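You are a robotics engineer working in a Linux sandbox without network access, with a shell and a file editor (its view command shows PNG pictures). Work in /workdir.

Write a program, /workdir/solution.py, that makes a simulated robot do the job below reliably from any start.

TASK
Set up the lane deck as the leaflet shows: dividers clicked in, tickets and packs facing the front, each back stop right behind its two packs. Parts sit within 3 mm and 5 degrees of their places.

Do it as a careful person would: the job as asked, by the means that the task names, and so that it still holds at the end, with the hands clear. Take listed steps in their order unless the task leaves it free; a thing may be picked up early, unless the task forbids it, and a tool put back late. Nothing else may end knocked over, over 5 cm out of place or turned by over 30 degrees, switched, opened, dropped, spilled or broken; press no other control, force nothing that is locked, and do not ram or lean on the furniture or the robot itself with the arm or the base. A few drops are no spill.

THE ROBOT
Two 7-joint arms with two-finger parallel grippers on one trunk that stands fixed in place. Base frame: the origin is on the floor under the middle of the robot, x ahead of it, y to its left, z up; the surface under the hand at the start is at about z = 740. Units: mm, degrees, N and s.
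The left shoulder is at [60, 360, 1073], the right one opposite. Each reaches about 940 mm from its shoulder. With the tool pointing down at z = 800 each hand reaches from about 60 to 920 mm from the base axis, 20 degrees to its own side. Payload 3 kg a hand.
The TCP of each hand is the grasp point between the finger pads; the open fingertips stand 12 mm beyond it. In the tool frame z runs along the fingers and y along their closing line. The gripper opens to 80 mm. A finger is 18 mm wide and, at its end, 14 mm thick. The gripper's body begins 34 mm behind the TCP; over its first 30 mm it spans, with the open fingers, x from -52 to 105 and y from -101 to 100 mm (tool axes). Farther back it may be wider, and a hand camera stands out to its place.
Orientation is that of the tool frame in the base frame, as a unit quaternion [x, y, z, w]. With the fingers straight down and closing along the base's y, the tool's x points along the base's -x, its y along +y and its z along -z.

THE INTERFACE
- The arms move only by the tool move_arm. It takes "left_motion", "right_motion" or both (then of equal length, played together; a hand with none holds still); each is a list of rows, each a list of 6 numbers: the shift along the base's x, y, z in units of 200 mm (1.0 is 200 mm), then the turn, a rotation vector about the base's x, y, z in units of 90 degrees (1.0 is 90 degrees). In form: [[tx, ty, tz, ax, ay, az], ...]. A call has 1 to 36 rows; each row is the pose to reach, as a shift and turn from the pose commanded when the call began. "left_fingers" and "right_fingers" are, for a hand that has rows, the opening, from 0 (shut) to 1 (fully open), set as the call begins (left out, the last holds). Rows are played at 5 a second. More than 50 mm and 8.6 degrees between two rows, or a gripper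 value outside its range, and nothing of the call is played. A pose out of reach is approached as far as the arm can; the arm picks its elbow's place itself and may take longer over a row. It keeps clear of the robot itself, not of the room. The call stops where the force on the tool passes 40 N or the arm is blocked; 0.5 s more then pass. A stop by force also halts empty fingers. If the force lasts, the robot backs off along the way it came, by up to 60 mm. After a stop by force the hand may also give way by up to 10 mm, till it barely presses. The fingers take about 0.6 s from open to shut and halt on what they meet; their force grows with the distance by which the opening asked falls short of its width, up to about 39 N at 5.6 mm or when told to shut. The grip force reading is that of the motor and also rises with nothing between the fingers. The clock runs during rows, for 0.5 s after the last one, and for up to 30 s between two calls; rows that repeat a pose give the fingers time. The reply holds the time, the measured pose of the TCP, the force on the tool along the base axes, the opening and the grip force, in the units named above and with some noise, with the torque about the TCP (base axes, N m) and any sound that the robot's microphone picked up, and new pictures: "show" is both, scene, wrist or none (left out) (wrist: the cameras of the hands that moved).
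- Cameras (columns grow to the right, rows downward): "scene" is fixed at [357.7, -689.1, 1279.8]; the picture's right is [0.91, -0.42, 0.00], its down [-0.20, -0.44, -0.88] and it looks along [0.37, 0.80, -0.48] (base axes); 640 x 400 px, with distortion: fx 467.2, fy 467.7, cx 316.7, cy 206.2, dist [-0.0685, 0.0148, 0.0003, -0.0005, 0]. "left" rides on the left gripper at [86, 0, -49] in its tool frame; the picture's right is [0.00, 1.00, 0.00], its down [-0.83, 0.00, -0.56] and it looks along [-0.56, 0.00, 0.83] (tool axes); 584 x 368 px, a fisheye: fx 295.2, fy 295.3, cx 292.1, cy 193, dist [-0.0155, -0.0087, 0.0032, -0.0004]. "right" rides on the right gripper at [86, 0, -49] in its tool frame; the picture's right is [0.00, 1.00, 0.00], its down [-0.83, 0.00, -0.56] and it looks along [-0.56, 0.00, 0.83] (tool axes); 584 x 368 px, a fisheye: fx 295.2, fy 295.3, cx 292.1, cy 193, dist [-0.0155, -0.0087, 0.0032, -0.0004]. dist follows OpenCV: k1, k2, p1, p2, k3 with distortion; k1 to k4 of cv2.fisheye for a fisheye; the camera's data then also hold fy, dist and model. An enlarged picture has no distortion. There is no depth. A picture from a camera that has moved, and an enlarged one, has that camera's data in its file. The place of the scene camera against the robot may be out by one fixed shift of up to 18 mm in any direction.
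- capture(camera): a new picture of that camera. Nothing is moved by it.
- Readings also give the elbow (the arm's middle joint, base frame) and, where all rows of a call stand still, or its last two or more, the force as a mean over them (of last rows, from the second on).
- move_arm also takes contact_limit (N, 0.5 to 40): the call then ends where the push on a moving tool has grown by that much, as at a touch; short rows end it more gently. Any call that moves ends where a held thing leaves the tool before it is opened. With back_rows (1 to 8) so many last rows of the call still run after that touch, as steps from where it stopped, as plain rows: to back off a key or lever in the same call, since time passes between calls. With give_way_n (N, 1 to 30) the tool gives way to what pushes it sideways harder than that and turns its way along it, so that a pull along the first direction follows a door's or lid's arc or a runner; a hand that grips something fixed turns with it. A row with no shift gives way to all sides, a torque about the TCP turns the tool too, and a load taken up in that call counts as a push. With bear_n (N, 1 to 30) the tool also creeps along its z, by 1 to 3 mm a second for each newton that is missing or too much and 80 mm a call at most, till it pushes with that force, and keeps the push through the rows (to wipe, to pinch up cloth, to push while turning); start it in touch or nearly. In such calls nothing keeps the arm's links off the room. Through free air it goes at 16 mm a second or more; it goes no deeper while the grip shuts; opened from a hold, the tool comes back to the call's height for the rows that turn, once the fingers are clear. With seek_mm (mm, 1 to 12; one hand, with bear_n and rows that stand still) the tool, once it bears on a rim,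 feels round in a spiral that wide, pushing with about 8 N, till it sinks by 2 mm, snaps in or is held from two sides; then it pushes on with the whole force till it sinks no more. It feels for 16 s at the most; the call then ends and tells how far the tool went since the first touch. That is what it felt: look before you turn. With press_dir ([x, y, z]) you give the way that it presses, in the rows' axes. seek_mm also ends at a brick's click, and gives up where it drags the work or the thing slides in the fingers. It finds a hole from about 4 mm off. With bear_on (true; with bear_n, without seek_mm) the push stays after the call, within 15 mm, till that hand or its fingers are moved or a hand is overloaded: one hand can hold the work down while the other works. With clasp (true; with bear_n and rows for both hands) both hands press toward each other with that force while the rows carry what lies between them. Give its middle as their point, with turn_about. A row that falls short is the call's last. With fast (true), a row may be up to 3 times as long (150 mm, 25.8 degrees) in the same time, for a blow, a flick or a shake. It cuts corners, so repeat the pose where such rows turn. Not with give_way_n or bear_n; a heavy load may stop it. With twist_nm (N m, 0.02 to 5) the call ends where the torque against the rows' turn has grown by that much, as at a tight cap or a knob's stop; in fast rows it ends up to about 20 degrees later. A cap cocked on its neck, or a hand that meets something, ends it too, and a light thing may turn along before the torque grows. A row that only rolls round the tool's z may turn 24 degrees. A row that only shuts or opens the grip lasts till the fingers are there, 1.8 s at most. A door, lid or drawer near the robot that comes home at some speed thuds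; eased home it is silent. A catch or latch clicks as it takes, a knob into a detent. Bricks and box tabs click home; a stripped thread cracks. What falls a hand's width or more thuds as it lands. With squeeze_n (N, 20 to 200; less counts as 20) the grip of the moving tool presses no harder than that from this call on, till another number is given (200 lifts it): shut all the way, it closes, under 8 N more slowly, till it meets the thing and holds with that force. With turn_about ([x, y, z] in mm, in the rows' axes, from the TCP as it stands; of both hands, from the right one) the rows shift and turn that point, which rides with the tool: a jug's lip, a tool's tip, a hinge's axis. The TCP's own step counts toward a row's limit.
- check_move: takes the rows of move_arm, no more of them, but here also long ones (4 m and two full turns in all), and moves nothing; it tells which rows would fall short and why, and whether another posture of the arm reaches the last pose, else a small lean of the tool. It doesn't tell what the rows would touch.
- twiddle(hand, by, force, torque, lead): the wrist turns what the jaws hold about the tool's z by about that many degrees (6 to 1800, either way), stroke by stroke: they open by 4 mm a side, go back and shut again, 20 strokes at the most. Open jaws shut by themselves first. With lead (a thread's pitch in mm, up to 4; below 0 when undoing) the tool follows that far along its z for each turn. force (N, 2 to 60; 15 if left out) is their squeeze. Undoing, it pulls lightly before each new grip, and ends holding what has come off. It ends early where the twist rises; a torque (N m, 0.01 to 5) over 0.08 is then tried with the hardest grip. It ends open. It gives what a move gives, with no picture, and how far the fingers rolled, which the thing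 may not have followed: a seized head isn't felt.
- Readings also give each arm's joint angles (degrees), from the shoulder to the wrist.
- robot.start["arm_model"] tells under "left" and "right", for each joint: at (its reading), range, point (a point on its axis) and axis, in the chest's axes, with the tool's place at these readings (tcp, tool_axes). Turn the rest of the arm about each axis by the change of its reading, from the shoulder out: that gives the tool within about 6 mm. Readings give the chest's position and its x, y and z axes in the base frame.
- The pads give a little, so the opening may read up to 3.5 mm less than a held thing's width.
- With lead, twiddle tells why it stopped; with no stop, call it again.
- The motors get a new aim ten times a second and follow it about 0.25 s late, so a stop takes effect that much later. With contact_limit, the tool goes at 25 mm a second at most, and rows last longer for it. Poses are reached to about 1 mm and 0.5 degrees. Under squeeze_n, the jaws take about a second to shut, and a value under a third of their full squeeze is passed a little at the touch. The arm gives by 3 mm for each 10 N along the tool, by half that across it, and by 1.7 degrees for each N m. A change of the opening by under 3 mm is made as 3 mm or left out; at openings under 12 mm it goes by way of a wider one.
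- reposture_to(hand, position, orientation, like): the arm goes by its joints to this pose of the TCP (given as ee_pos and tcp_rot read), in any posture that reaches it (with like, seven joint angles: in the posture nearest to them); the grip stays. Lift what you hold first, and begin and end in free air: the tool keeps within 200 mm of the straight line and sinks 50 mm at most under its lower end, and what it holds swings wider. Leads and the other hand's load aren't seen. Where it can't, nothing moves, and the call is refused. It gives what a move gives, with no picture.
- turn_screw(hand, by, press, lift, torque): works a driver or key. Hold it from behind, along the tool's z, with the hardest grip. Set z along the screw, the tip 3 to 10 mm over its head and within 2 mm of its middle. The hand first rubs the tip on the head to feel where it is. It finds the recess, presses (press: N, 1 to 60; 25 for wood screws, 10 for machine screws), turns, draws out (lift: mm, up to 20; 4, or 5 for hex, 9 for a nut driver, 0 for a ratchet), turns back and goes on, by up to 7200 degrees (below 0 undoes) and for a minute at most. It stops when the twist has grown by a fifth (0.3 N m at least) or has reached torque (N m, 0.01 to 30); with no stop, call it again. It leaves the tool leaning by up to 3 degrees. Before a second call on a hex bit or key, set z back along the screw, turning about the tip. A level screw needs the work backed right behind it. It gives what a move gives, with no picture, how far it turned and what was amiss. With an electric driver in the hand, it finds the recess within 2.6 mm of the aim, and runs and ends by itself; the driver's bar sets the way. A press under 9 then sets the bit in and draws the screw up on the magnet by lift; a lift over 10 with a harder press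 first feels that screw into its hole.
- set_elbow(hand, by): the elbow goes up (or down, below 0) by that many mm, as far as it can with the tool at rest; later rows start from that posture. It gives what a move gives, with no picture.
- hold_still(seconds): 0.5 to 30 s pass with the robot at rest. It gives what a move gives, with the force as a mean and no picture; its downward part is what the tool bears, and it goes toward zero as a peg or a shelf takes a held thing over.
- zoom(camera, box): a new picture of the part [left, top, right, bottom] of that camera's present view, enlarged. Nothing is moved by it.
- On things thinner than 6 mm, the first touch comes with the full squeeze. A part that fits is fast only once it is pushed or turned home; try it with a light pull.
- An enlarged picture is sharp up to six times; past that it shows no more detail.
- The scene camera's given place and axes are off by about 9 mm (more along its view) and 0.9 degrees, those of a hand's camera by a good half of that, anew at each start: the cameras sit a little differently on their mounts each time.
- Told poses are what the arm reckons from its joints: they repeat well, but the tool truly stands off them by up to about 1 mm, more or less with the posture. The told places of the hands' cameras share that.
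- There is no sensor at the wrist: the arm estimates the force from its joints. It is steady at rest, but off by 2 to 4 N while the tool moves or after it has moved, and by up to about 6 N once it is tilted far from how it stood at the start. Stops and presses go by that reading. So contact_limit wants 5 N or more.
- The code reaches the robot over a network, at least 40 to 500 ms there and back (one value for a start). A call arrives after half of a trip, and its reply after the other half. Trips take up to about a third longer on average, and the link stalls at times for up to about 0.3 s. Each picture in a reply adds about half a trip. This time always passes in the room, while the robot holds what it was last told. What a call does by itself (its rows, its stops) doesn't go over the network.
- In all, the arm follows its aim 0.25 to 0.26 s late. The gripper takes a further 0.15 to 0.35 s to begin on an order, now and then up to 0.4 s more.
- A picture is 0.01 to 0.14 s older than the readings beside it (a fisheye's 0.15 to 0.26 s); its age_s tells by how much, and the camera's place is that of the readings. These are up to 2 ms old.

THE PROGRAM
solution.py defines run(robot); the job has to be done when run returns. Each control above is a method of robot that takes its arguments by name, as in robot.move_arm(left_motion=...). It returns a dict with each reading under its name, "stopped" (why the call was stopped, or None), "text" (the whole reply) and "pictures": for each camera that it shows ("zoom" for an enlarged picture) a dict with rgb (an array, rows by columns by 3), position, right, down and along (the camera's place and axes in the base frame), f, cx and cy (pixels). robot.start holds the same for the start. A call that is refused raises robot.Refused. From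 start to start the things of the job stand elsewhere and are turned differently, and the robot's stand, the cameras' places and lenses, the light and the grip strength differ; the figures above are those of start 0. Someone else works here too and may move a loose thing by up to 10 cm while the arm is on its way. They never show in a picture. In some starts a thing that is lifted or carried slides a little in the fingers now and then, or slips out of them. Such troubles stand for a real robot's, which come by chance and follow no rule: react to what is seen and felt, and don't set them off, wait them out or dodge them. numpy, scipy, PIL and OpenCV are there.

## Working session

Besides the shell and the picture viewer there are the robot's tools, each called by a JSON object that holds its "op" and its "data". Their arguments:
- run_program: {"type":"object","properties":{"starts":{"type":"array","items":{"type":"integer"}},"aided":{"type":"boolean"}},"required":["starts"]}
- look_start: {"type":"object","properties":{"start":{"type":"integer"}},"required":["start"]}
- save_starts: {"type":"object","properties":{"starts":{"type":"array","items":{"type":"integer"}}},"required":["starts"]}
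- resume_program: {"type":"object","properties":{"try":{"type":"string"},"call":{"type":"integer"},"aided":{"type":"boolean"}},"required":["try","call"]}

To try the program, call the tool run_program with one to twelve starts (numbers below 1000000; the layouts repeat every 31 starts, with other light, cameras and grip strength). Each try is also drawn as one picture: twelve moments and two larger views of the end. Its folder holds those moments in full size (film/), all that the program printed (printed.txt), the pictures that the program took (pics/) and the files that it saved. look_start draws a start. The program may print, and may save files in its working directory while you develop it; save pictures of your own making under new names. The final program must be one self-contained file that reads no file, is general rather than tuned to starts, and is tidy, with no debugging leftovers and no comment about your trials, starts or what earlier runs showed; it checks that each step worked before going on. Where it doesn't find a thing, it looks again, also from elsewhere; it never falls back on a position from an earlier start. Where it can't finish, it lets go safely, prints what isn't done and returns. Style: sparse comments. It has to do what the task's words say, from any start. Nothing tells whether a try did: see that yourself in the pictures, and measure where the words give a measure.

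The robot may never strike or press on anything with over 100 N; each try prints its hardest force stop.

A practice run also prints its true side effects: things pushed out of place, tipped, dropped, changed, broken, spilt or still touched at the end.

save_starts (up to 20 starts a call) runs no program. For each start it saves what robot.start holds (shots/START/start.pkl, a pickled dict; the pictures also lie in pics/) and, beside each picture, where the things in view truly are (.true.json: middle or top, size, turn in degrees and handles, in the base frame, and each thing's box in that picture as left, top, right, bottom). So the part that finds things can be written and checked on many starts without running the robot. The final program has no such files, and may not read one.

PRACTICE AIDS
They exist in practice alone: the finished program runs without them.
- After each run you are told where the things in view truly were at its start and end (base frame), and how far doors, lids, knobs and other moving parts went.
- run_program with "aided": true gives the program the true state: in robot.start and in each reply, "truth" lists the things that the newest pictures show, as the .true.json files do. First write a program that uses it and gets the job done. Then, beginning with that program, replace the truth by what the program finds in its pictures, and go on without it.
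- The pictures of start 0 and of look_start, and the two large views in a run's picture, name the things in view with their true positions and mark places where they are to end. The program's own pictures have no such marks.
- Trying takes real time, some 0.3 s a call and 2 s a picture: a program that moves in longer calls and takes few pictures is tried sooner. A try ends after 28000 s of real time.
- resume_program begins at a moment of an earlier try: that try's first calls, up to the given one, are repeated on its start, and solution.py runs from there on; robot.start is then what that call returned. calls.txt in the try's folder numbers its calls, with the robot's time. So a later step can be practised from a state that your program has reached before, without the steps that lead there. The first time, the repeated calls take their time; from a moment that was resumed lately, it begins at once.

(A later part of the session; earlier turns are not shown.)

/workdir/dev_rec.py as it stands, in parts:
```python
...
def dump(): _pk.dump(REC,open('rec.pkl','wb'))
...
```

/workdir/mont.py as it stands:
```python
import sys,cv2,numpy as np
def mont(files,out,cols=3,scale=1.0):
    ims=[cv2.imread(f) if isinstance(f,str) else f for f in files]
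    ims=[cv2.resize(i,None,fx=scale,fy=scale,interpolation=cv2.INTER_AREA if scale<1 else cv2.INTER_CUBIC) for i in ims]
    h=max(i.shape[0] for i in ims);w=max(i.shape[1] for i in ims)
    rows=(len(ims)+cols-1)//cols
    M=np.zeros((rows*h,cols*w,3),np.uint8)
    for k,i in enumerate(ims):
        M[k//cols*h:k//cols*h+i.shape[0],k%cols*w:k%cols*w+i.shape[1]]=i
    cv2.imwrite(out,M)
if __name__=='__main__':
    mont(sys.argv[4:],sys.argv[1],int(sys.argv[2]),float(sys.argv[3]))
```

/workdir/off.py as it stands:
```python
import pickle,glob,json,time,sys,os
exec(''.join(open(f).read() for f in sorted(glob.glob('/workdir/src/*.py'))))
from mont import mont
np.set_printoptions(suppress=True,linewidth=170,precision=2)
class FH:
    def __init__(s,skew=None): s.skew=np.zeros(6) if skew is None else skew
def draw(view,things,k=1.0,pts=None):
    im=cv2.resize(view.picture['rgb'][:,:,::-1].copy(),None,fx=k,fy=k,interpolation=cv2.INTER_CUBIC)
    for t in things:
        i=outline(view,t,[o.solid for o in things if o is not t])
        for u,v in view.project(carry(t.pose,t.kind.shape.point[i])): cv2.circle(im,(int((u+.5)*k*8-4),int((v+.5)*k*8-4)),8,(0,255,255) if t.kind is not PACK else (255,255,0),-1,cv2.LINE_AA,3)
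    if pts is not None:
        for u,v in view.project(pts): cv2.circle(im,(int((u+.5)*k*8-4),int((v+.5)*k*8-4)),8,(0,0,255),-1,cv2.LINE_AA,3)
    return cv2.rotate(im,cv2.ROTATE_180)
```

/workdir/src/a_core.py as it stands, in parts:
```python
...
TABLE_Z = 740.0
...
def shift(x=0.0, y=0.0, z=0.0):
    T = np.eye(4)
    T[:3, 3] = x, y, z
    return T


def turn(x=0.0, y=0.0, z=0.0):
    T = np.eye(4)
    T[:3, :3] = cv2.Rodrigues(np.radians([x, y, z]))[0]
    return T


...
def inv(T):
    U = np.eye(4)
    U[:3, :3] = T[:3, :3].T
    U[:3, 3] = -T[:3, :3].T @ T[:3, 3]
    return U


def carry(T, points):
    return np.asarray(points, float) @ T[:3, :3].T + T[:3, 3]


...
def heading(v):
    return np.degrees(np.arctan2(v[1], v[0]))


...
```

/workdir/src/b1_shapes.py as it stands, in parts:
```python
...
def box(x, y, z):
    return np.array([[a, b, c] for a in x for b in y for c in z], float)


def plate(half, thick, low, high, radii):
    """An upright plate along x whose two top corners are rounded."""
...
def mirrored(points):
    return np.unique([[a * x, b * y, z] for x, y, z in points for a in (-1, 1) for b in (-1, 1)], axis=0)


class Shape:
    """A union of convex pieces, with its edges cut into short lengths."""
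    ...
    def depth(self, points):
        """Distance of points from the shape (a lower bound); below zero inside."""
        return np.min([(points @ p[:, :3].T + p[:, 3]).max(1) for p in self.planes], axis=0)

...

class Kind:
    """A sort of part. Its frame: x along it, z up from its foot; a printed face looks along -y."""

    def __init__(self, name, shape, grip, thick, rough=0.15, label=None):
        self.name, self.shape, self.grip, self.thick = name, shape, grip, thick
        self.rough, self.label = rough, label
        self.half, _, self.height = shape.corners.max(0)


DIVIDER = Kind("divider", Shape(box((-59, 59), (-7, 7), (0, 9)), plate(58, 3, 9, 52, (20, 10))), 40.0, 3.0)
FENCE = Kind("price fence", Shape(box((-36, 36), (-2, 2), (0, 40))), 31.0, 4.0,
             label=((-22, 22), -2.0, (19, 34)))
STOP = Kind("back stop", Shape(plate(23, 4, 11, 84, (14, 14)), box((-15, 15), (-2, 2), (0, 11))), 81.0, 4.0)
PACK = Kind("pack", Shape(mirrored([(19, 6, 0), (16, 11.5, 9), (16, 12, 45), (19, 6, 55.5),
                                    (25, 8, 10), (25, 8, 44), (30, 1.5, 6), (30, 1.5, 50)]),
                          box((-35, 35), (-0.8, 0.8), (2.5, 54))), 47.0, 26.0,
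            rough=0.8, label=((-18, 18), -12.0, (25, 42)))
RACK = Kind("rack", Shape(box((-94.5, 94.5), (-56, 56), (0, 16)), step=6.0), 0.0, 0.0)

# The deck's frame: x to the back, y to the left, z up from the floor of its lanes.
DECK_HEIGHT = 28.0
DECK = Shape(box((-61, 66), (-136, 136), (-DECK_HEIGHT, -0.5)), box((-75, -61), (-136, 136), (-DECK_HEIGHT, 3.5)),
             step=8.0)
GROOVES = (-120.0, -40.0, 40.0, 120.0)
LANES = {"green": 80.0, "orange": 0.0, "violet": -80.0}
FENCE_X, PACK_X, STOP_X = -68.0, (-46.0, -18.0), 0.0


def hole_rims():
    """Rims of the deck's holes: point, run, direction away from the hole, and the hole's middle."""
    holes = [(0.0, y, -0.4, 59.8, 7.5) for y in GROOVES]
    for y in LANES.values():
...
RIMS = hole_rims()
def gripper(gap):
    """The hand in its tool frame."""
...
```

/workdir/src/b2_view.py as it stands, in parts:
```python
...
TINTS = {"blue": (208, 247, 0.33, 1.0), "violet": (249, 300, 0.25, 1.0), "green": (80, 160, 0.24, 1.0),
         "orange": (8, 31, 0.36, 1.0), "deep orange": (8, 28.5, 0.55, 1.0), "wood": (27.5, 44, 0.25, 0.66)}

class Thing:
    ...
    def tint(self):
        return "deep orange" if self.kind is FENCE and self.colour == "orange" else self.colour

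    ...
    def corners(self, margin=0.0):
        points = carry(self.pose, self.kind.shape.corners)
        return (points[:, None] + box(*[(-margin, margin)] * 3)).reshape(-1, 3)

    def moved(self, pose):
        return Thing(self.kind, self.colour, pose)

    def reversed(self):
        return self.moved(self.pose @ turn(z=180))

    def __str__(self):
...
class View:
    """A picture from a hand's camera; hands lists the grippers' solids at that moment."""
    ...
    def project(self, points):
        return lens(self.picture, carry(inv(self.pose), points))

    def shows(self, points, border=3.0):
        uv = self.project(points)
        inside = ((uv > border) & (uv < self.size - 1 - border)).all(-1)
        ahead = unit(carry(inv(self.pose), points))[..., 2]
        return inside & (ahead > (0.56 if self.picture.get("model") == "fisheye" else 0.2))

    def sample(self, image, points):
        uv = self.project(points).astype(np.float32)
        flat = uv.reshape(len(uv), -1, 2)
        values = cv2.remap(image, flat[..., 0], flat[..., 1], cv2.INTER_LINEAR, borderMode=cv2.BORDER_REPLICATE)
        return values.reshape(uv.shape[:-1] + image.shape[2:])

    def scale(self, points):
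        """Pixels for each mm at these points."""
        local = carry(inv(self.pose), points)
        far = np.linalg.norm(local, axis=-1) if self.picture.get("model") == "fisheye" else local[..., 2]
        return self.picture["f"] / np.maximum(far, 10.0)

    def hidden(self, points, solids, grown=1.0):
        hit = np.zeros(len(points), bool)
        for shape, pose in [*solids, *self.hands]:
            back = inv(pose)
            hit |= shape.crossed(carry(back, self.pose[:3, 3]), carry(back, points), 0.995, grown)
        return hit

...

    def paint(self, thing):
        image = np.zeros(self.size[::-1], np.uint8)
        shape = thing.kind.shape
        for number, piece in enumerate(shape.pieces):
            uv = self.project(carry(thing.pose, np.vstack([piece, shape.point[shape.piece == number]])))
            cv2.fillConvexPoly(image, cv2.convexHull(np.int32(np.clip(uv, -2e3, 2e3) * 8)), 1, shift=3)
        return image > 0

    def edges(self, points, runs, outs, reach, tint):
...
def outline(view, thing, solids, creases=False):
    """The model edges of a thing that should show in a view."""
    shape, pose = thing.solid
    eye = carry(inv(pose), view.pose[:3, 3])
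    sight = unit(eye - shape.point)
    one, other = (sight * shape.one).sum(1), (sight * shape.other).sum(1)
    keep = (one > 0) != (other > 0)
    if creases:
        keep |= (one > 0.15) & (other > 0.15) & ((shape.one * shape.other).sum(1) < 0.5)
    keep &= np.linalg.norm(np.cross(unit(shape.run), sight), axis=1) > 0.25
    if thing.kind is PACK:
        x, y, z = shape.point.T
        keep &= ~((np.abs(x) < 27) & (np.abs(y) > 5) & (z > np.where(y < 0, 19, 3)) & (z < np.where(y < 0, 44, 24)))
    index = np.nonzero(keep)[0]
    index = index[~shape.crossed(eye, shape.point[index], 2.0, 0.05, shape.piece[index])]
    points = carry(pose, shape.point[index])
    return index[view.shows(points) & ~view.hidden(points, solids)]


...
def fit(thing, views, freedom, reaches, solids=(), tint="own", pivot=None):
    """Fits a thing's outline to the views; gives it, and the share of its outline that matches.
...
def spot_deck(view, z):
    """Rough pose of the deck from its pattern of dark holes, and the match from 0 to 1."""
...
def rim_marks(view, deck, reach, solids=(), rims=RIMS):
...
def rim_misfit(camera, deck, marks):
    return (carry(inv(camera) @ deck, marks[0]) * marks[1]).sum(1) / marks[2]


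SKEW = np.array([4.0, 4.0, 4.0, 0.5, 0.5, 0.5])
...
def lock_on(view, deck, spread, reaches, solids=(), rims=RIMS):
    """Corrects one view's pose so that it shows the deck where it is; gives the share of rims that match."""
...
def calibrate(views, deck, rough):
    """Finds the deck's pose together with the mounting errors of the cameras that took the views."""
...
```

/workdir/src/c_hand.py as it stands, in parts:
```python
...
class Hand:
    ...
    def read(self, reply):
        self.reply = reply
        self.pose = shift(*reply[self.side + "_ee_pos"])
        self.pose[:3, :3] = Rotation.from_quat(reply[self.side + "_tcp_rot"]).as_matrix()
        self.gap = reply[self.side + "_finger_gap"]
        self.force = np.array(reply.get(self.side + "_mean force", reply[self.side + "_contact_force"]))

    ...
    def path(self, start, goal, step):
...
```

View /workdir/v/a.png

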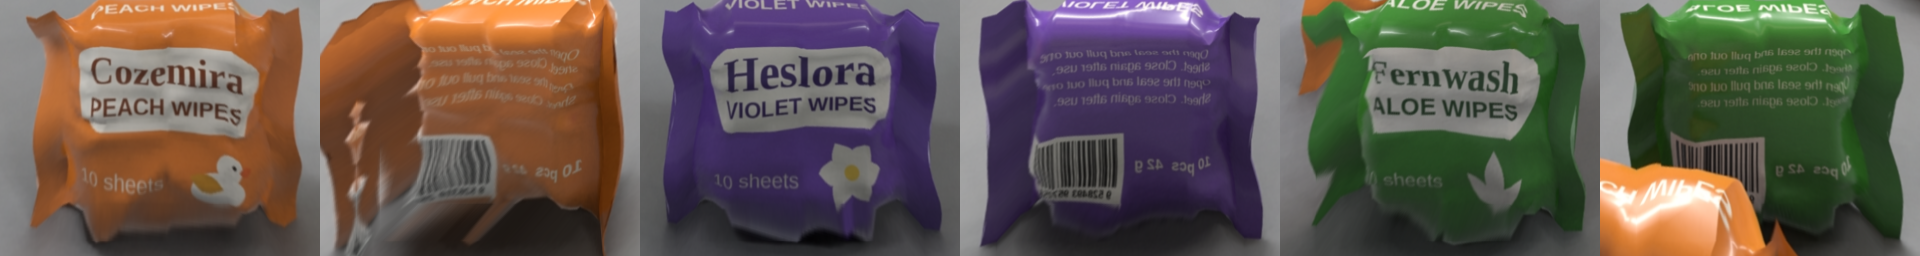

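```bash
cd /workdir && python3 - <<'EOF'
s=open('src/b1_shapes.py').read()
a=s.index('class Kind:'); b=s.index("# The deck's frame")
s=s[:a]+'''class Kind:
    """A sort of thing. Its frame: x along it, z up from its foot; its front looks along -y.

    rests: rolls about x at which it stays on a table. prints: white patches as (y, x, x, z, z).
    """

    def __init__(self, name, shape, thick=0.0, rests=(0,), rough=0.15, prints=()):
        self.name, self.shape, self.thick = name, shape, thick
        self.rests, self.rough, self.prints = rests, rough, prints
        self.half, _, self.height = shape.corners.max(0)
        inner = shape.point - shape.middle
        inner = np.vstack([inner - np.clip(inner, -2.0, 2.0), 0.5 * inner])
        probes = [np.zeros(3)]
        while len(probes) < 28:
            probes.append(inner[np.linalg.norm(inner[:, None] - probes, axis=2).min(1).argmax()])
        self.probes = np.array(probes)


DIVIDER = Kind("divider", Shape(box((-59, 59), (-7, 7), (0, 9)), plate(58, 3, 9, 52, (20, 10))), 3.0, (0, 97, -97))
FENCE = Kind("price fence", Shape(box((-36, 36), (-2, 2), (0, 40))), 4.0, (0, 90), prints=[(-2, -22, 22, 19, 34)])
STOP = Kind("back stop", Shape(plate(23, 3, 11, 84, (14, 14)), box((-15, 15), (-1.5, 1.5), (0, 11))), 3.0, (90,))
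PACK = Kind("pack", Shape(mirrored([(19, 6, 0), (16, 11.5, 9), (16, 12, 45), (19, 6, 55.5),
                                    (25, 8, 10), (25, 8, 44), (30, 1.5, 6), (30, 1.5, 50)]),
                          box((-35, 35), (-0.8, 0.8), (2.5, 54))), 26.0, (0, 90), rough=0.8,
            prints=[(-12, -20, 20, 29, 47), (-12, 11, 22, 11, 21), (12, -22, -4, 10, 24)])
RACK = Kind("rack", Shape(box((-94.5, 94.5), (-56, 56), (0, 16)), step=6.0), rough=0.4)
RACK_SLOTS = [(x, y, 6.0) for x in (-46.0, 64.0) for y in (-40.0, 0.0, 40.0)]
LEAFLET = Kind("leaflet", Shape(np.array([[x, y, z] for x in (-212, 212) for y, z in ((0, 0), (143, 264), (143, 0))]),
                                step=12.0), rough=0.8)

'''+s[b:]
open('src/b1_shapes.py','w').write(s)
s=open('src/b2_view.py').read()
s=s.replace('''    def reversed(self):
        return self.moved(self.pose @ turn(z=180))
''','''    def flips(self):
        """The thing, and the three half turns of it that fill the same room."""
        middle = shift(*self.kind.shape.middle)
        return [self.moved(self.pose @ middle @ turn(*axis) @ inv(middle))
                for axis in ((0, 0, 0), (0, 0, 180), (180, 0, 0), (0, 180, 0))]

    def lowered(self, floor):
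        return self.moved(shift(z=floor - self.corners()[:, 2].min()) @ self.pose)
''')
s=s.replace('''        keep &= ~((np.abs(x) < 27) & (np.abs(y) > 5) & (z > np.where(y < 0, 19, 3)) & (z < np.where(y < 0, 44, 24)))
''','''        keep &= ~((np.abs(x) < 27) & (np.abs(y) > 5) & (z > 8) & (z < 46))
''')
open('src/b2_view.py','w').write(s)
EOF
cat > src/b3_search.py <<'EOF'


# ---------------------------------------------------------------- searching

LEVEL = (12.0, 12.0, 0.01, 0.01, 0.01, 12.0)
FREE = (12.0, 12.0, 12.0, 15.0, 15.0, 15.0)


def clearance(one, other):
    """Least distance between two solids; below zero where they overlap."""
    T = inv(one[1]) @ other[1]
    return min(one[0].depth(carry(T, other[0].point)).min(), other[0].depth(carry(inv(T), one[0].point)).min())


def patches(view, tint):
    """Where the tint shows, with the prints on it filled in."""
    mask = np.uint8(view.mask(tint))
    for contour in cv2.findContours(mask, cv2.RETR_EXTERNAL, cv2.CHAIN_APPROX_SIMPLE)[0]:
        if tint in LANES or tint == "deep orange":
            contour = cv2.convexHull(contour) if cv2.contourArea(contour) < 0.01 * mask.size else contour
            cv2.fillPoly(mask, [contour], 1)
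    return mask


class Hull:
    """For each cell of a box of room, how well all views agree that a tint is there."""

    CELL = 4.0

    def __init__(self, views, low, high):
        self.views, self.low = views, np.array(low, float)
        axes = [np.arange(a, b, self.CELL, dtype=np.float32) for a, b in zip(low, high)]
        cells = np.stack(np.meshgrid(*axes, indexing="ij"), -1)
        self.shape = cells.shape[:3]
        cells = cells.reshape(len(cells), -1, 3)
        self.maps = [np.where(view.shows(cells)[..., None], view.project(cells), -9).astype(np.float32)
                     for view in views]
        self.count = np.maximum(2.0, sum(uv[..., 0] > 0 for uv in self.maps))

    def agreement(self, tint, known):
        total = 0.0
        middle = self.low + np.array(self.shape) * self.CELL / 2
        for view, uv in zip(self.views, self.maps):
            away = cv2.distanceTransform(1 - patches(view, tint), cv2.DIST_L2, 3) / view.scale(middle)
            image = np.clip(1.0 - away / 3.0, -2.0, 1.0).astype(np.float32)
            for other in ("blue", *LANES):
                image[(view.mask(other) > 0) & (image < -0.3)] = -0.3
            for solid in [thing.solid for thing in known] + view.hands:
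                image[view.paint(solid)] = 0.0
            total = total + cv2.remap(image, uv, None, cv2.INTER_LINEAR)
        return (total / self.count).reshape(self.shape).astype(np.float32)

    def guesses(self, kind, colour, known, floor, most):
        """Poses that lie within the tint: resting on the floor, or any at all if floor is None."""
        volume = self.agreement(Thing(kind, colour, None).tint, known)
        if floor is None:
            turns = [turn(z=yaw) @ turn(x=roll) @ turn(y=pitch) for roll in range(0, 180, 15)
                     for yaw in range(0, 180, 12) for pitch in range(0, 180, 30)]
        else:
            turns = [turn(z=yaw) @ turn(x=roll) for roll in kind.rests for yaw in range(0, 180, 5)]
        margin = int(np.linalg.norm(kind.probes, axis=1).max() / self.CELL) + 2
        padded = np.pad(volume, margin, constant_values=-1.0)
        padded[:, :, margin - 1] = padded[:, :, margin]
        strides = np.array(padded.strides) // padded.itemsize
        cells = np.argwhere(volume > max(0.25, np.partition(volume.ravel(), -6000)[-6000] if floor is None else 0))
        found = []
        for T in turns:
            pose, some = T @ shift(*-kind.shape.middle), cells
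            if floor is not None:
                pose = Thing(kind, colour, pose).lowered(floor).pose
                some = cells[cells[:, 2] == round((carry(pose, kind.shape.middle)[2] - self.low[2]) / self.CELL)]
            steps = np.rint(carry(T, kind.probes) / self.CELL).astype(int) @ strides
            score = padded.ravel()[((some + margin) @ strides)[:, None] + steps].mean(1)
            for i in np.argsort(-score)[:40]:
                middle = self.low + some[i] * self.CELL
                found.append((score[i], middle, T, shift(*middle * [1, 1, floor is None]) @ pose))
        chosen = []
        for score, middle, T, pose in sorted(found, key=lambda entry: -entry[0]):
            if score < 0.15 or len(chosen) == most:
                break
            if all(np.linalg.norm(middle - at) > 14 or np.abs(np.diag(T.T @ U)).min() < 0.94 for at, U, _ in chosen):
                chosen.append((middle, T, Thing(kind, colour, pose)))
        return [thing for _, _, thing in chosen]


def filled(thing, views, solids):
    """The share of a thing's body that shows its tint."""
    points = carry(thing.pose, thing.kind.probes + thing.kind.shape.middle)
    shown = [view.sample(patches(view, thing.tint), points)[view.shows(points) & ~view.hidden(points, solids)]
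             for view in views]
    return np.concatenate(shown).sum() / max(sum(map(len, shown)), 30)


def facing(view, points):
    return view.shows(points).mean() > 0.5


def seek(hull, kind, colour, known, wanted, floor=TABLE_Z):
    """Finds up to the wanted number of things of a sort, besides the known ones."""
    found = []
    while len(found) < wanted:
        solids = [thing.solid for thing in known + found]
        tried = []
        for guess in hull.guesses(kind, colour, known + found, floor, 4 + 3 * (wanted - len(found))):
            views = [view for view in hull.views if facing(view, guess.corners())]
            thing, support = fit(guess, views, FREE if floor is None else LEVEL, (8, 5, 3), solids)
            tried.append((support * filled(thing, views, solids), thing))
        before = len(found)
        for support, thing in sorted(tried, key=lambda entry: -entry[0]):
            if support > 0.3 and len(found) < wanted and all(clearance(thing.solid, other.solid) > -2.0
                                                             for other in known + found):
                thing.support = support
                found.append(thing)
        if len(found) == before:
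            break
    return found
EOF
python3 - <<'EOF'
s=open('/workdir/src/b2_view.py').read()
s=s.replace('''    def paint(self, thing):
        image = np.zeros(self.size[::-1], np.uint8)
        shape = thing.kind.shape
        for number, piece in enumerate(shape.pieces):
            uv = self.project(carry(thing.pose, np.vstack([piece, shape.point[shape.piece == number]])))
            cv2.fillConvexPoly(image, cv2.convexHull(np.int32(np.clip(uv, -2e3, 2e3) * 8)), 1, shift=3)
        return image > 0
''','''    def paint(self, solid):
        image = np.zeros(self.size[::-1], np.uint8)
        shape, pose = solid
        for number, piece in enumerate(shape.pieces):
            points = carry(pose, np.vstack([piece, shape.point[shape.piece == number]]))
            if carry(inv(self.pose), points)[:, 2].min() > 10.0:
                uv = np.clip(self.project(points), -2e3, 2e3)
                cv2.fillConvexPoly(image, cv2.convexHull(np.int32(uv * 8)), 1, shift=3)
        return image > 0
''')
open('/workdir/src/b2_view.py','w').write(s)
EOF
cat >> off.py <<'EOF'
def load_survey(s,run='011'):
    f=f'/workdir/cache_{run}_{s}.pkl'
    R=pickle.load(open(f'/workdir/runs/{run}_start{s}/rec.pkl','rb'))
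    H={'left':FH(),'right':FH()}
    mk=lambda r:View(r['pic'],H[r['side']],[(gripper(r['gap']),r['pose'])])
    if os.path.exists(f): deck,H['left'].skew,H['right'].skew=pickle.load(open(f,'rb'))
    else:
        deck,m=max((spot_deck(mk(r),768) for r in R if r['tag']=='start'),key=lambda a:a[1])
        deck,V=calibrate([mk(r) for r in R if r['tag']=='cal'],deck,True)
        deck,V=calibrate(V,deck,False)
        print('cal',len(V),deck[:3,3],heading(deck[:,0]),H['left'].skew,H['right'].skew,np.std([v.nudge for v in V],0))
        pickle.dump((deck,H['left'].skew,H['right'].skew),open(f,'wb'))
    T={}
    for r in R:
        for t in r['truth'] or []: T[(t['name'],tuple(t['centre']))]=t
    return deck,[mk(r) for r in R if r['tag'] in('start','survey')],list(T.values())
def err(t,truth):
    c=[x for x in truth if t.kind.name.split()[-1] in x['name']]
    x=min(c,key=lambda x:np.linalg.norm(x['centre']-t.middle))
    yaw=heading(t.pose[:,0])-(90 if t.kind is DIVIDER else 0)*1
    return np.round(t.middle-x['centre'],1),round((yaw-x['yaw']+90)%180-90,1),x['tilt']
EOF
cat > t7.py <<'EOF'
from off import *
for s in (33,34,47,51,54,56,57,37):
    deck,V,truth=load_survey(s)
    t0=time.time();hull=Hull(V,(380,-620,742),(1000,620,830));print(s,'hull',round(time.time()-t0,1))
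    known=[]
    for kind,col,n in ((DIVIDER,'blue',4),(PACK,'green',2),(PACK,'violet',2),(PACK,'orange',2),(RACK,'wood',1)):
        t0=time.time();F=seek(hull,kind,col,known,n);known+=F
        print('  ',kind.name,col,len(F),round(time.time()-t0,1),*[(round(t.support,2),*(err(t,truth) if kind is not RACK else (t.middle,heading(t.pose[:,0])))) for t in F])
EOF
python3 t7.py 2>&1 | sed 's/array//g; s/np.float64//g'
```

```text
cal 10 [623.59  10.76 766.75] 0.10838719271349066 [ 2.99 -2.77 -0.38 -0.35  0.25 -0.21] [-1.56  3.97  1.47  0.09 -0.58 -0.54] [0.13 0.19 0.25 0.04 0.02 0.02]
33 hull 1.6
   divider blue 4 2.0 ((0.76), ([-0.8,  0.9, -0. ]), (-0.2), 0) ((0.74), ([-1.5,  1.2, -0. ]), (0.2), 0) ((0.7), ([-1.4,  0.7, -0. ]), (-0.4), 0) ((0.69), ([-1.2,  1.9, -0.1]), (0.3), 97)
   pack green 2 0.7 ((0.42), ([-1.1, -0.3, -0.3]), (1.5), 0) ((0.38), ([ 0. ,  0.9, -0.3]), (-2.0), 0)
   pack violet 2 1.0 ((0.53), ([-0.8,  0.8, -0.3]), (-0.4), 0) ((0.48), ([ 1.8,  3. , -0.3]), (-2.7), 0)
   pack orange 2 1.0 ((0.54), ([ 1.3,  4. , -0.3]), (1.6), 0) ((0.41), ([ 2.9,  3.6, -0.3]), (-2.4), 0)
   rack wood 1 0.3 ((0.41), ([809.09, 277.77, 748.  ]), (67.53265421878363))
cal 10 [624.23 -90.29 767.37] 0.043311728977911114 [ 2.32 -3.33  4.33 -0.01 -0.25  0.06] [ 1.68  0.92 -1.67 -0.18  0.16  0.24] [0.25 0.28 0.13 0.03 0.03 0.01]
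34 hull 1.5
   divider blue 4 2.0 ((0.82), ([-0.2, -1.5, -0. ]), (0.6), 0) ((0.82), ([-0.2, -1.5, -0. ]), (0.6), 0) ((0.8), ([ 0.6, -0.9, -0. ]), (-0.3), 0) ((0.8), ([ 0.3, -1.1, -0. ]), (-0.1), 0)
   pack green 2 0.8 ((0.57), ([ 0.3, -1.8, -0.3]), (0.6), 0) ((0.49), ([ 0.6, -0.3, -0.3]), (-2.7), 0)
   pack violet 2 0.8 ((0.55), ([ 0.3, -1.2, -0.3]), (-1.9), 0) ((0.51), ([ 1.4, -1.3, -0.3]), (-1.2), 0)
   pack orange 2 0.9 ((0.55), ([ 1. ,  2.2, -0.3]), (3.0), 0) ((0.47), ([ 2.3, -0.7, -0.3]), (-1.3), 0)
   rack wood 1 0.3 ((0.39), ([769.12, 111.73, 748.  ]), (90.69002128529964))
cal 10 [623.86 110.15 767.65] -0.0364541719180238 [ 1.16 -3.47  2.89  0.13 -0.52  0.19] [ 2.98 -2.92 -4.7   0.44  0.16  0.22] [0.19 0.21 0.19 0.04 0.02 0.02]
47 hull 1.5
   divider blue 4 2.1 ((0.86), ([-0.2,  0.2, -0.1]), (0.2), 97) ((0.79), ([-0.2, -0.7, -0. ]), (0.4), 0) ((0.79), ([-0.2, -0.7, -0. ]), (0.4), 0) ((0.73), ([ 0.3, -0.6,  0. ]), (-0.1), 0)
   pack green 2 0.8 ((0.46), ([-0.2, -1.4, -0.3]), (-1.1), 0) ((0.38), ([-0.7, -1. , -0.2]), (-2.4), 0)
   pack violet 2 0.9 ((0.53), ([ 0.6, -0.9, -0.3]), (-0.1), 0) ((0.51), ([ 0.4, -0.5, -0.3]), (-2.3), 0)
   pack orange 2 0.9 ((0.58), ([ 2. ,  2.4, -0.3]), (2.3), 0) ((0.47), ([ 1.2, -0.9, -0.3]), (1.0), 0)
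   rack wood 0 0.4
cal 10 [624.07  60.23 767.34] 0.03737677653242527 [ 1.38  3.17  6.6  -0.79 -0.17  0.24] [-3.07 -1.14  4.83 -0.2   0.01  0.1 ] [0.14 0.15 0.16 0.02 0.01 0.01]
51 hull 1.4
   divider blue 4 2.0 ((0.87), ([ 0.6, -0.4, -0. ]), (-0.4), 0) ((0.82), ([ 0.8, -0.3, -0. ]), (0.3), 0) ((0.82), ([ 0.7, -0.3, -0. ]), (0.4), 0) ((0.73), ([ 0.3, -0.3, -0. ]), (0.1), 0)
   pack green 2 0.9 ((0.6), ([-0.3, -0.3, -0.3]), (1.2), 0) ((0.46), ([ 1.3, -0.7, -0.3]), (-1.7), 0)
   pack violet 2 0.9 ((0.59), ([ 1.1,  0.5, -0.3]), (-0.1), 0) ((0.56), ([ 0.4, -1.4, -0.3]), (-0.6), 0)
   pack orange 2 0.9 ((0.56), ([ 2.2,  2.4, -0.3]), (0.2), 0) ((0.54), ([ 1.9, -0.3, -0.3]), (1.3), 0)
   rack wood 1 0.3 ((0.39), ([825.49, 303.99, 748.  ]), (113.32406863617585))
cal 10 [623.16 -90.88 767.38] -2.5279135737212668e-05 [-1.43 -4.46  4.68  0.34  0.37 -0.  ] [-0.27 -5.1  -6.7  -0.4  -0.15  0.34] [0.11 0.17 0.21 0.03 0.01 0.03]
54 hull 1.4
   divider blue 4 1.7 ((0.84), ([-0.5, -1.5, -0. ]), (0.2), 0) ((0.75), ([-1.4, -1.9, -0. ]), (-0.2), 0) ((0.7), ([-1.3, -2.2, -0. ]), (-0.2), 0) ((0.63), ([-0.6, -1.7, -0. ]), (0.4), 0)
   pack green 2 0.8 ((0.57), ([-0.3, -1.7, -0.3]), (2.3), 0) ((0.53), ([-0.7, -2.4, -0.3]), (0.8), 0)
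   pack violet 2 1.1 ((0.52), ([-1.8, -2.7, -0.3]), (-2.4), 0) ((0.43), ([-1.3,  0.4, -0.3]), (1.3), 0)
   pack orange 2 1.0 ((0.54), ([ 0.1,  1.6, -0.3]), (4.3), 0) ((0.46), ([ 0.6, -1.1, -0.3]), (-2.7), 0)
   rack wood 1 0.3 ((0.39), ([777.65,  97.65, 748.  ]), (99.01852736468743))
cal 10 [673.1   10.19 767.66] 0.2263127035712656 [ 3.35  1.6  -4.51  0.31  0.06 -0.2 ] [-4.18 -1.24  7.97 -0.41  0.3   0.61] [0.92 0.89 0.71 0.1  0.13 0.03]
56 hull 1.4
   divider blue 4 1.8 ((0.82), ([-1.5, -1.1, -0. ]), (0.5), 0) ((0.81), ([-0.3, -1.3, -0. ]), (-0.1), 0) ((0.75), ([-1.6, -1.7,  0. ]), (-0.2), 0) ((0.75), ([-1.6, -1.7,  0. ]), (-0.2), 0)
   pack green 2 1.0 ((0.6), ([ 0.4, -0.1, -0.3]), (0.4), 0) ((0.44), ([ 0.2, -0.2, -0.3]), (-0.4), 0)
   pack violet 2 1.1 ((0.55), ([-0.3,  0.6, -0.3]), (-1.8), 0) ((0.52), ([ 0.9, -0.1, -0.3]), (0.7), 0)
   pack orange 2 0.9 ((0.59), ([ 1.5,  0.8, -0.3]), (-0.1), 0) ((0.52), ([ 1.6,  1.5, -0.3]), (-1.4), 0)
   rack wood 1 0.3 ((0.34), ([847.05, 263.55, 748.  ]), (106.38759124250342))
cal 10 [623.71  60.99 766.8 ] -0.011969538923763784 [-2.99  4.72 -2.77 -0.39  0.17  0.18] [-2.86  0.08 -2.81  0.23 -0.39  0.29] [0.28 0.17 0.36 0.03 0.04 0.02]
57 hull 1.3
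   divider blue 4 1.6 ((0.72), ([ 0.1, -0.3, -0. ]), (0.4), 0) ((0.72), ([ 0.1, -0.3, -0. ]), (0.4), 0) ((0.72), ([-0.5,  0.7, -0. ]), (0.3), 0) ((0.7), ([ 0.2, -0.3, -0. ]), (0.3), 0)
   pack green 2 0.8 ((0.53), ([-0.4, -0.8, -0.3]), (0.5), 0) ((0.52), ([ 0. ,  0.9, -0.3]), (2.1), 0)
   pack violet 2 0.8 ((0.48), ([-1.6, -0.9, -0.3]), (-1.2), 0) ((0.46), ([-1.2, -0.6, -0.3]), (-1.3), 0)
   pack orange 2 0.9 ((0.5), ([-0.8,  0.8, -0.3]), (3.9), 0) ((0.49), ([ 0.4, -1. , -0.3]), (-0.7), 0)
   rack wood 1 0.3 ((0.4), ([770.07, 260.44, 748.  ]), (86.46553369487441))
cal 10 [623.21  10.29 766.73] 0.10448777520927208 [-1.42  0.45 -3.48  0.4  -0.2   0.21] [-0.94 -1.18 -3.31 -0.01  0.25  0.25] [0.13 0.22 0.19 0.04 0.02 0.02]
37 hull 1.3
   divider blue 4 1.6 ((0.79), ([-1.4, -0.8, -0. ]), (-0.0), 0) ((0.78), ([-1.4, -0.4, -0. ]), (-0.4), 0) ((0.78), ([-0.5, -0.5, -0. ]), (-0.2), 0) ((0.77), ([-1.2, -0.3, -0. ]), (-0.4), 0)
   pack green 2 0.7 ((0.55), ([ 0.2,  0.7, -0.3]), (2.2), 0) ((0.51), ([-1.5, -0.7, -0.3]), (-0.3), 0)
   pack violet 2 0.7 ((0.55), ([ 0.5,  0.6, -0.3]), (0.6), 0) ((0.49), ([-0.3,  0.7, -0.3]), (-2.5), 0)
   pack orange 2 0.8 ((0.47), ([-0.1, -0.4, -0.3]), (-1.6), 0) ((0.46), ([-0.1, -0.6, -0.3]), (3.5), 0)
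   rack wood 0 0.1
```

```bash
cd /workdir && cat > t8.py <<'EOF'
from off import *
ims=[]
for s,c,yaw in ((47,(850.5,396),-69),(37,(854,307),-78)):
    deck,V,truth=load_survey(s)
    T=shift(*c,740)@turn(z=yaw)@shift(x=46)
    t=Thing(RACK,'wood',T)
    for v in V[2:5]:
        im=draw(v,[t],3); m=cv2.rotate(cv2.resize(v.mask('wood'),None,fx=3,fy=3),cv2.ROTATE_180)
        u,w=(v.size-v.project(t.middle[None])[0])*3; u=int(u);w=int(max(w,170))
        ims.append(np.vstack([im[w-170:w+170,u-260:u+260],np.uint8(np.dstack([m]*3)*255)[w-170:w+170:2,u-260:u+260]]))
mont(ims,'v/a.png',3,1)
R=pickle.load(open('runs/011_start56/rec.pkl','rb'))
H={'left':FH(),'right':FH()}
mk=lambda r:View(r['pic'],H[r['side']],[(gripper(r['gap']),r['pose'])])
deck,m=max((spot_deck(mk(r),768) for r in R if r['tag']=='start'),key=lambda a:a[1]);print(deck[:3,3],heading(deck[:,0]))
V=[mk(r) for r in R if r['tag']=='cal']
for v in V: print(lock_on(v,deck,3*SKEW,(9,6,3,1.5)),v.nudge,len(rim_marks(v,deck,1.2)[0]))
EOF
python3 t8.py
```

```text
[666.  14. 768.] 0.0
0.9466019417475728 [-2.58 -2.44 -6.66  0.23 -0.01  0.03] 205
0.941747572815534 [-4.44  3.99 -2.61  0.43  0.25  0.06] 206
0.9440559440559441 [ 8.66  5.68 -5.12  0.58 -0.34 -0.2 ] 143
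1.0 [  9.12  -4.32 -11.61   0.23  -0.11  -0.02] 206
1.0 [ 8.7  -6.38 -7.72  0.4   0.02  0.  ] 206
0.9754901960784313 [ 4.3   1.56 10.11 -0.42  0.18  0.8 ] 203
0.9660194174757282 [ 0.52  5.04 13.31 -0.42  0.05  0.71] 206
1.0 [-7.13 -6.71  3.24 -0.36  0.25  0.85] 206
1.0 [-0.24 -6.02  2.05 -0.51  0.12  0.72] 206
1.0 [-0.12 -8.02  5.54 -0.38  0.2   0.86] 205
```

View /workdir/v/a.png

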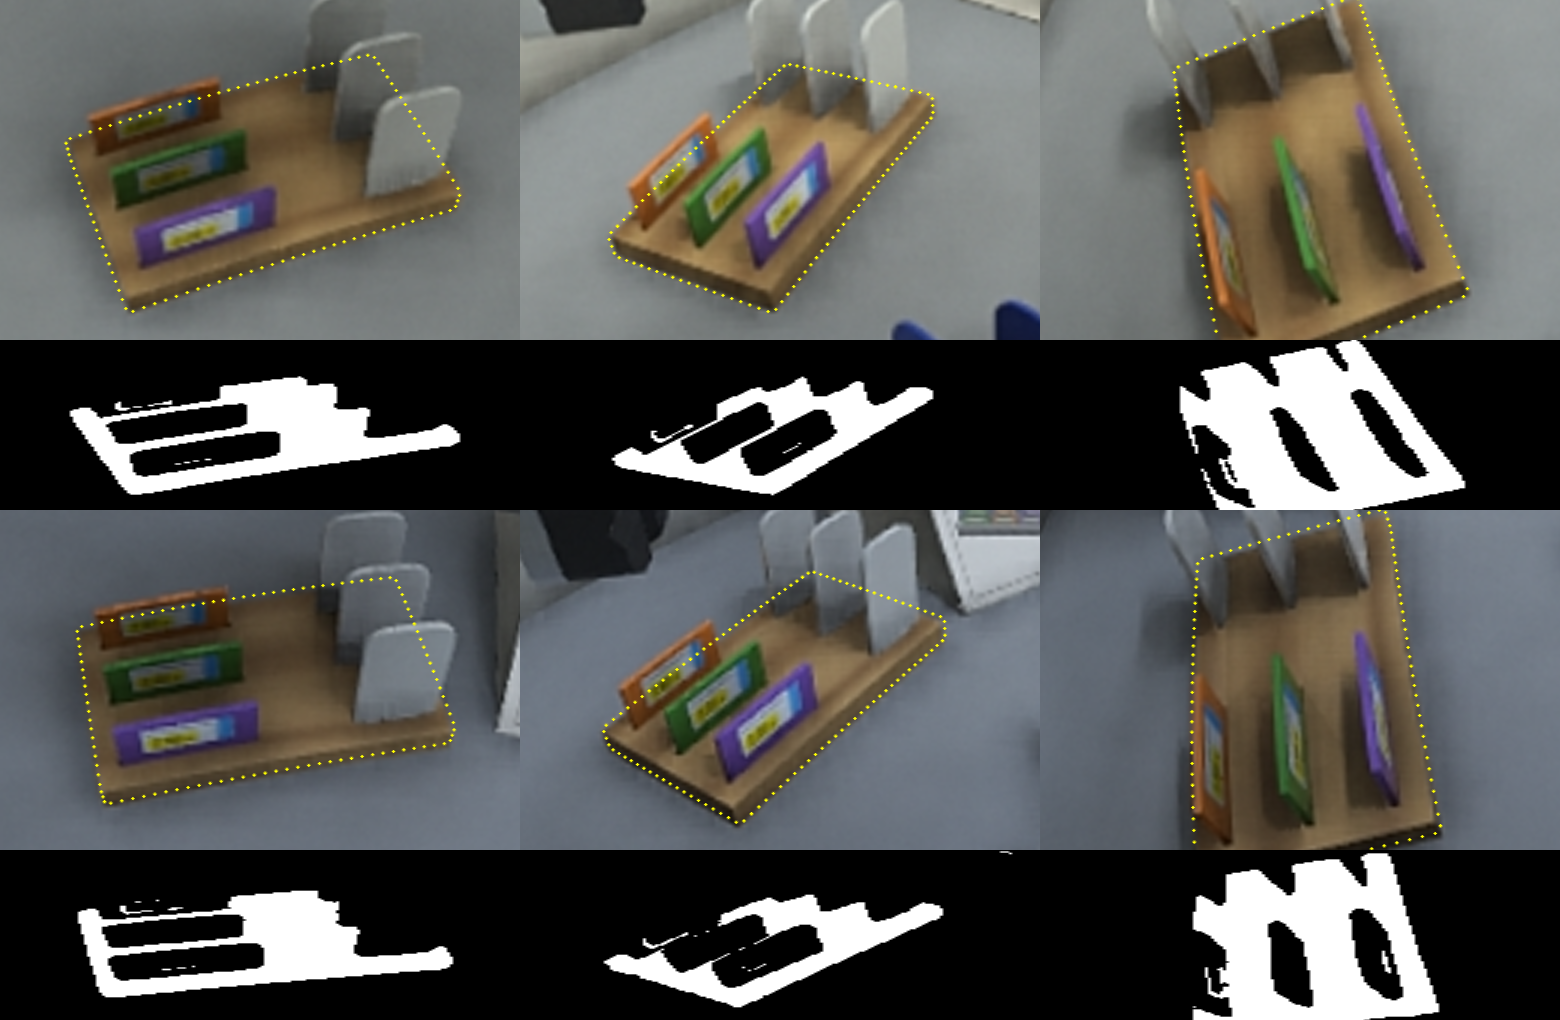

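```bash
cd /workdir && cat > t8.py <<'EOF'
from off import *
R=pickle.load(open('runs/011_start56/rec.pkl','rb'))
H={'left':FH(),'right':FH()}
mk=lambda r:View(r['pic'],H[r['side']],[(gripper(r['gap']),r['pose'])])
deck,m=max((spot_deck(mk(r),768) for r in R if r['tag']=='start'),key=lambda a:a[1]);print(deck[:3,3],heading(deck[:,0]))
V=[mk(r) for r in R if r['tag']=='cal']
for rough in (True,False):
    deck,V=calibrate(V,deck,rough);print(deck[:3,3],heading(deck[:,0]))
    for v in V:
        mk_=rim_marks(v,deck,1.2);print(v.nudge,len(mk_[0]),np.std(rim_misfit(v.pose,deck,mk_)).round(2),v.picture['age_s'])
EOF
python3 t8.py; sed -n 1,45p runs/011_start56/calls.txt | cut -c1-150
```

```text
[666.  14. 768.] 0.0
[673.11  10.18 767.66] 0.227327502811129
[ 0.46 -0.36  0.    0.03  0.06  0.02] 205 1.4 0.156
[ 0.48 -0.08  0.34  0.04  0.11  0.02] 206 1.37 0.18
[-2.38  2.39  1.65 -0.26 -0.34 -0.06] 145 1.93 0.157
[ 0.74 -0.96 -1.15  0.06  0.07  0.02] 206 0.85 0.178
[ 0.71 -0.98 -0.86  0.14  0.1  -0.01] 206 0.69 0.179
[ 0.51 -0.28  0.15  0.04  0.06  0.02] 203 1.17 0.215
[ 0.66  0.12  0.27 -0.01  0.07 -0.03] 206 1.21 0.239
[-0.58  0.32  0.08 -0.02 -0.05  0.02] 206 0.91 0.243
[-0.47 -0.09 -0.26 -0.02 -0.05 -0.02] 206 0.9 0.236
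[-0.14 -0.09 -0.2   0.01 -0.03  0.02] 205 0.67 0.224
[673.1   10.19 767.66] 0.2263127035712656
[ 0.46 -0.37  0.01  0.03  0.06  0.02] 205 1.4 0.156
[ 0.49 -0.08  0.34  0.04  0.11  0.02] 206 1.37 0.18
[-2.39  2.39  1.63 -0.26 -0.34 -0.06] 145 1.92 0.157
[ 0.75 -0.96 -1.15  0.06  0.07  0.02] 206 0.85 0.178
[ 0.72 -0.98 -0.85  0.14  0.1  -0.01] 206 0.69 0.179
[ 0.51 -0.28  0.15  0.04  0.06  0.02] 203 1.17 0.215
[ 0.66  0.13  0.27 -0.01  0.07 -0.03] 206 1.21 0.239
[-0.58  0.32  0.08 -0.02 -0.05  0.02] 206 0.91 0.243
[-0.47 -0.09 -0.26 -0.02 -0.05 -0.02] 206 0.9 0.236
[-0.14 -0.09 -0.2   0.01 -0.03  0.02] 205 0.67 0.224
1 3.0 s move_arm
2 6.9 s move_arm
3 7.1 s zoom
4 10.0 s move_arm
5 10.2 s zoom
6 15.7 s move_arm
7 17.4 s move_arm
8 17.6 s zoom
9 20.4 s move_arm
10 20.6 s zoom
11 22.9 s move_arm
12 23.1 s zoom
13 25.9 s move_arm
14 26.1 s capture
15 29.0 s move_arm
16 29.2 s capture
17 32.2 s move_arm
18 32.3 s capture
19 35.3 s move_arm
20 38.8 s move_arm
21 39.0 s zoom
22 41.8 s move_arm
23 41.9 s zoom
24 47.7 s move_arm
25 49.5 s move_arm
26 49.6 s zoom
27 52.5 s move_arm
28 52.7 s zoom
29 55.3 s move_arm
30 55.5 s zoom
31 58.5 s move_arm
32 58.6 s capture
33 61.6 s move_arm
34 61.8 s capture
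35 64.8 s move_arm
36 64.9 s capture
37 67.9 s move_arm
```

```bash
cd /workdir && cat >> t8.py <<'EOF'
mont([draw(v,[],1.6,carry(deck,RIMS[:,:3])) for v in (V[2],V[0])],'v/a.png',2,1)
d2,V2=calibrate(V[:2]+V[3:],deck,False);d2,V2=calibrate(V2,d2,False);print(d2[:3,3],heading(d2[:,0]))
for v in V2:
    mk_=rim_marks(v,d2,1.2);print(v.nudge,len(mk_[0]),np.std(rim_misfit(v.pose,d2,mk_)).round(2),v.picture['f'])
EOF
python3 t8.py | tail -10
```

```text
[674.    10.76 767.84] 0.24102213434176323
[ 0.04 -0.08  0.19  0.    0.    0.01] 205 1.36 624.1
[-0.26 -0.01  0.26  0.03 -0.    0.01] 206 1.4 502.8
[ 0.12  0.09 -0.23 -0.03 -0.    0.  ] 206 0.72 402.4
[ 0.12  0.   -0.24  0.    0.01 -0.02] 206 0.65 562.6
[-0.09 -0.21  0.2   0.04 -0.01  0.  ] 203 1.17 625.0
[ 0.05 -0.22  0.07  0.02 -0.01 -0.03] 206 1.17 502.2
[ 0.01  0.2  -0.06 -0.01  0.02  0.03] 206 0.88 474.1
[-0.15  0.07  0.07 -0.03 -0.01 -0.01] 206 0.9 402.8
[ 0.15  0.15 -0.23 -0.02  0.01  0.02] 205 0.67 562.1
```

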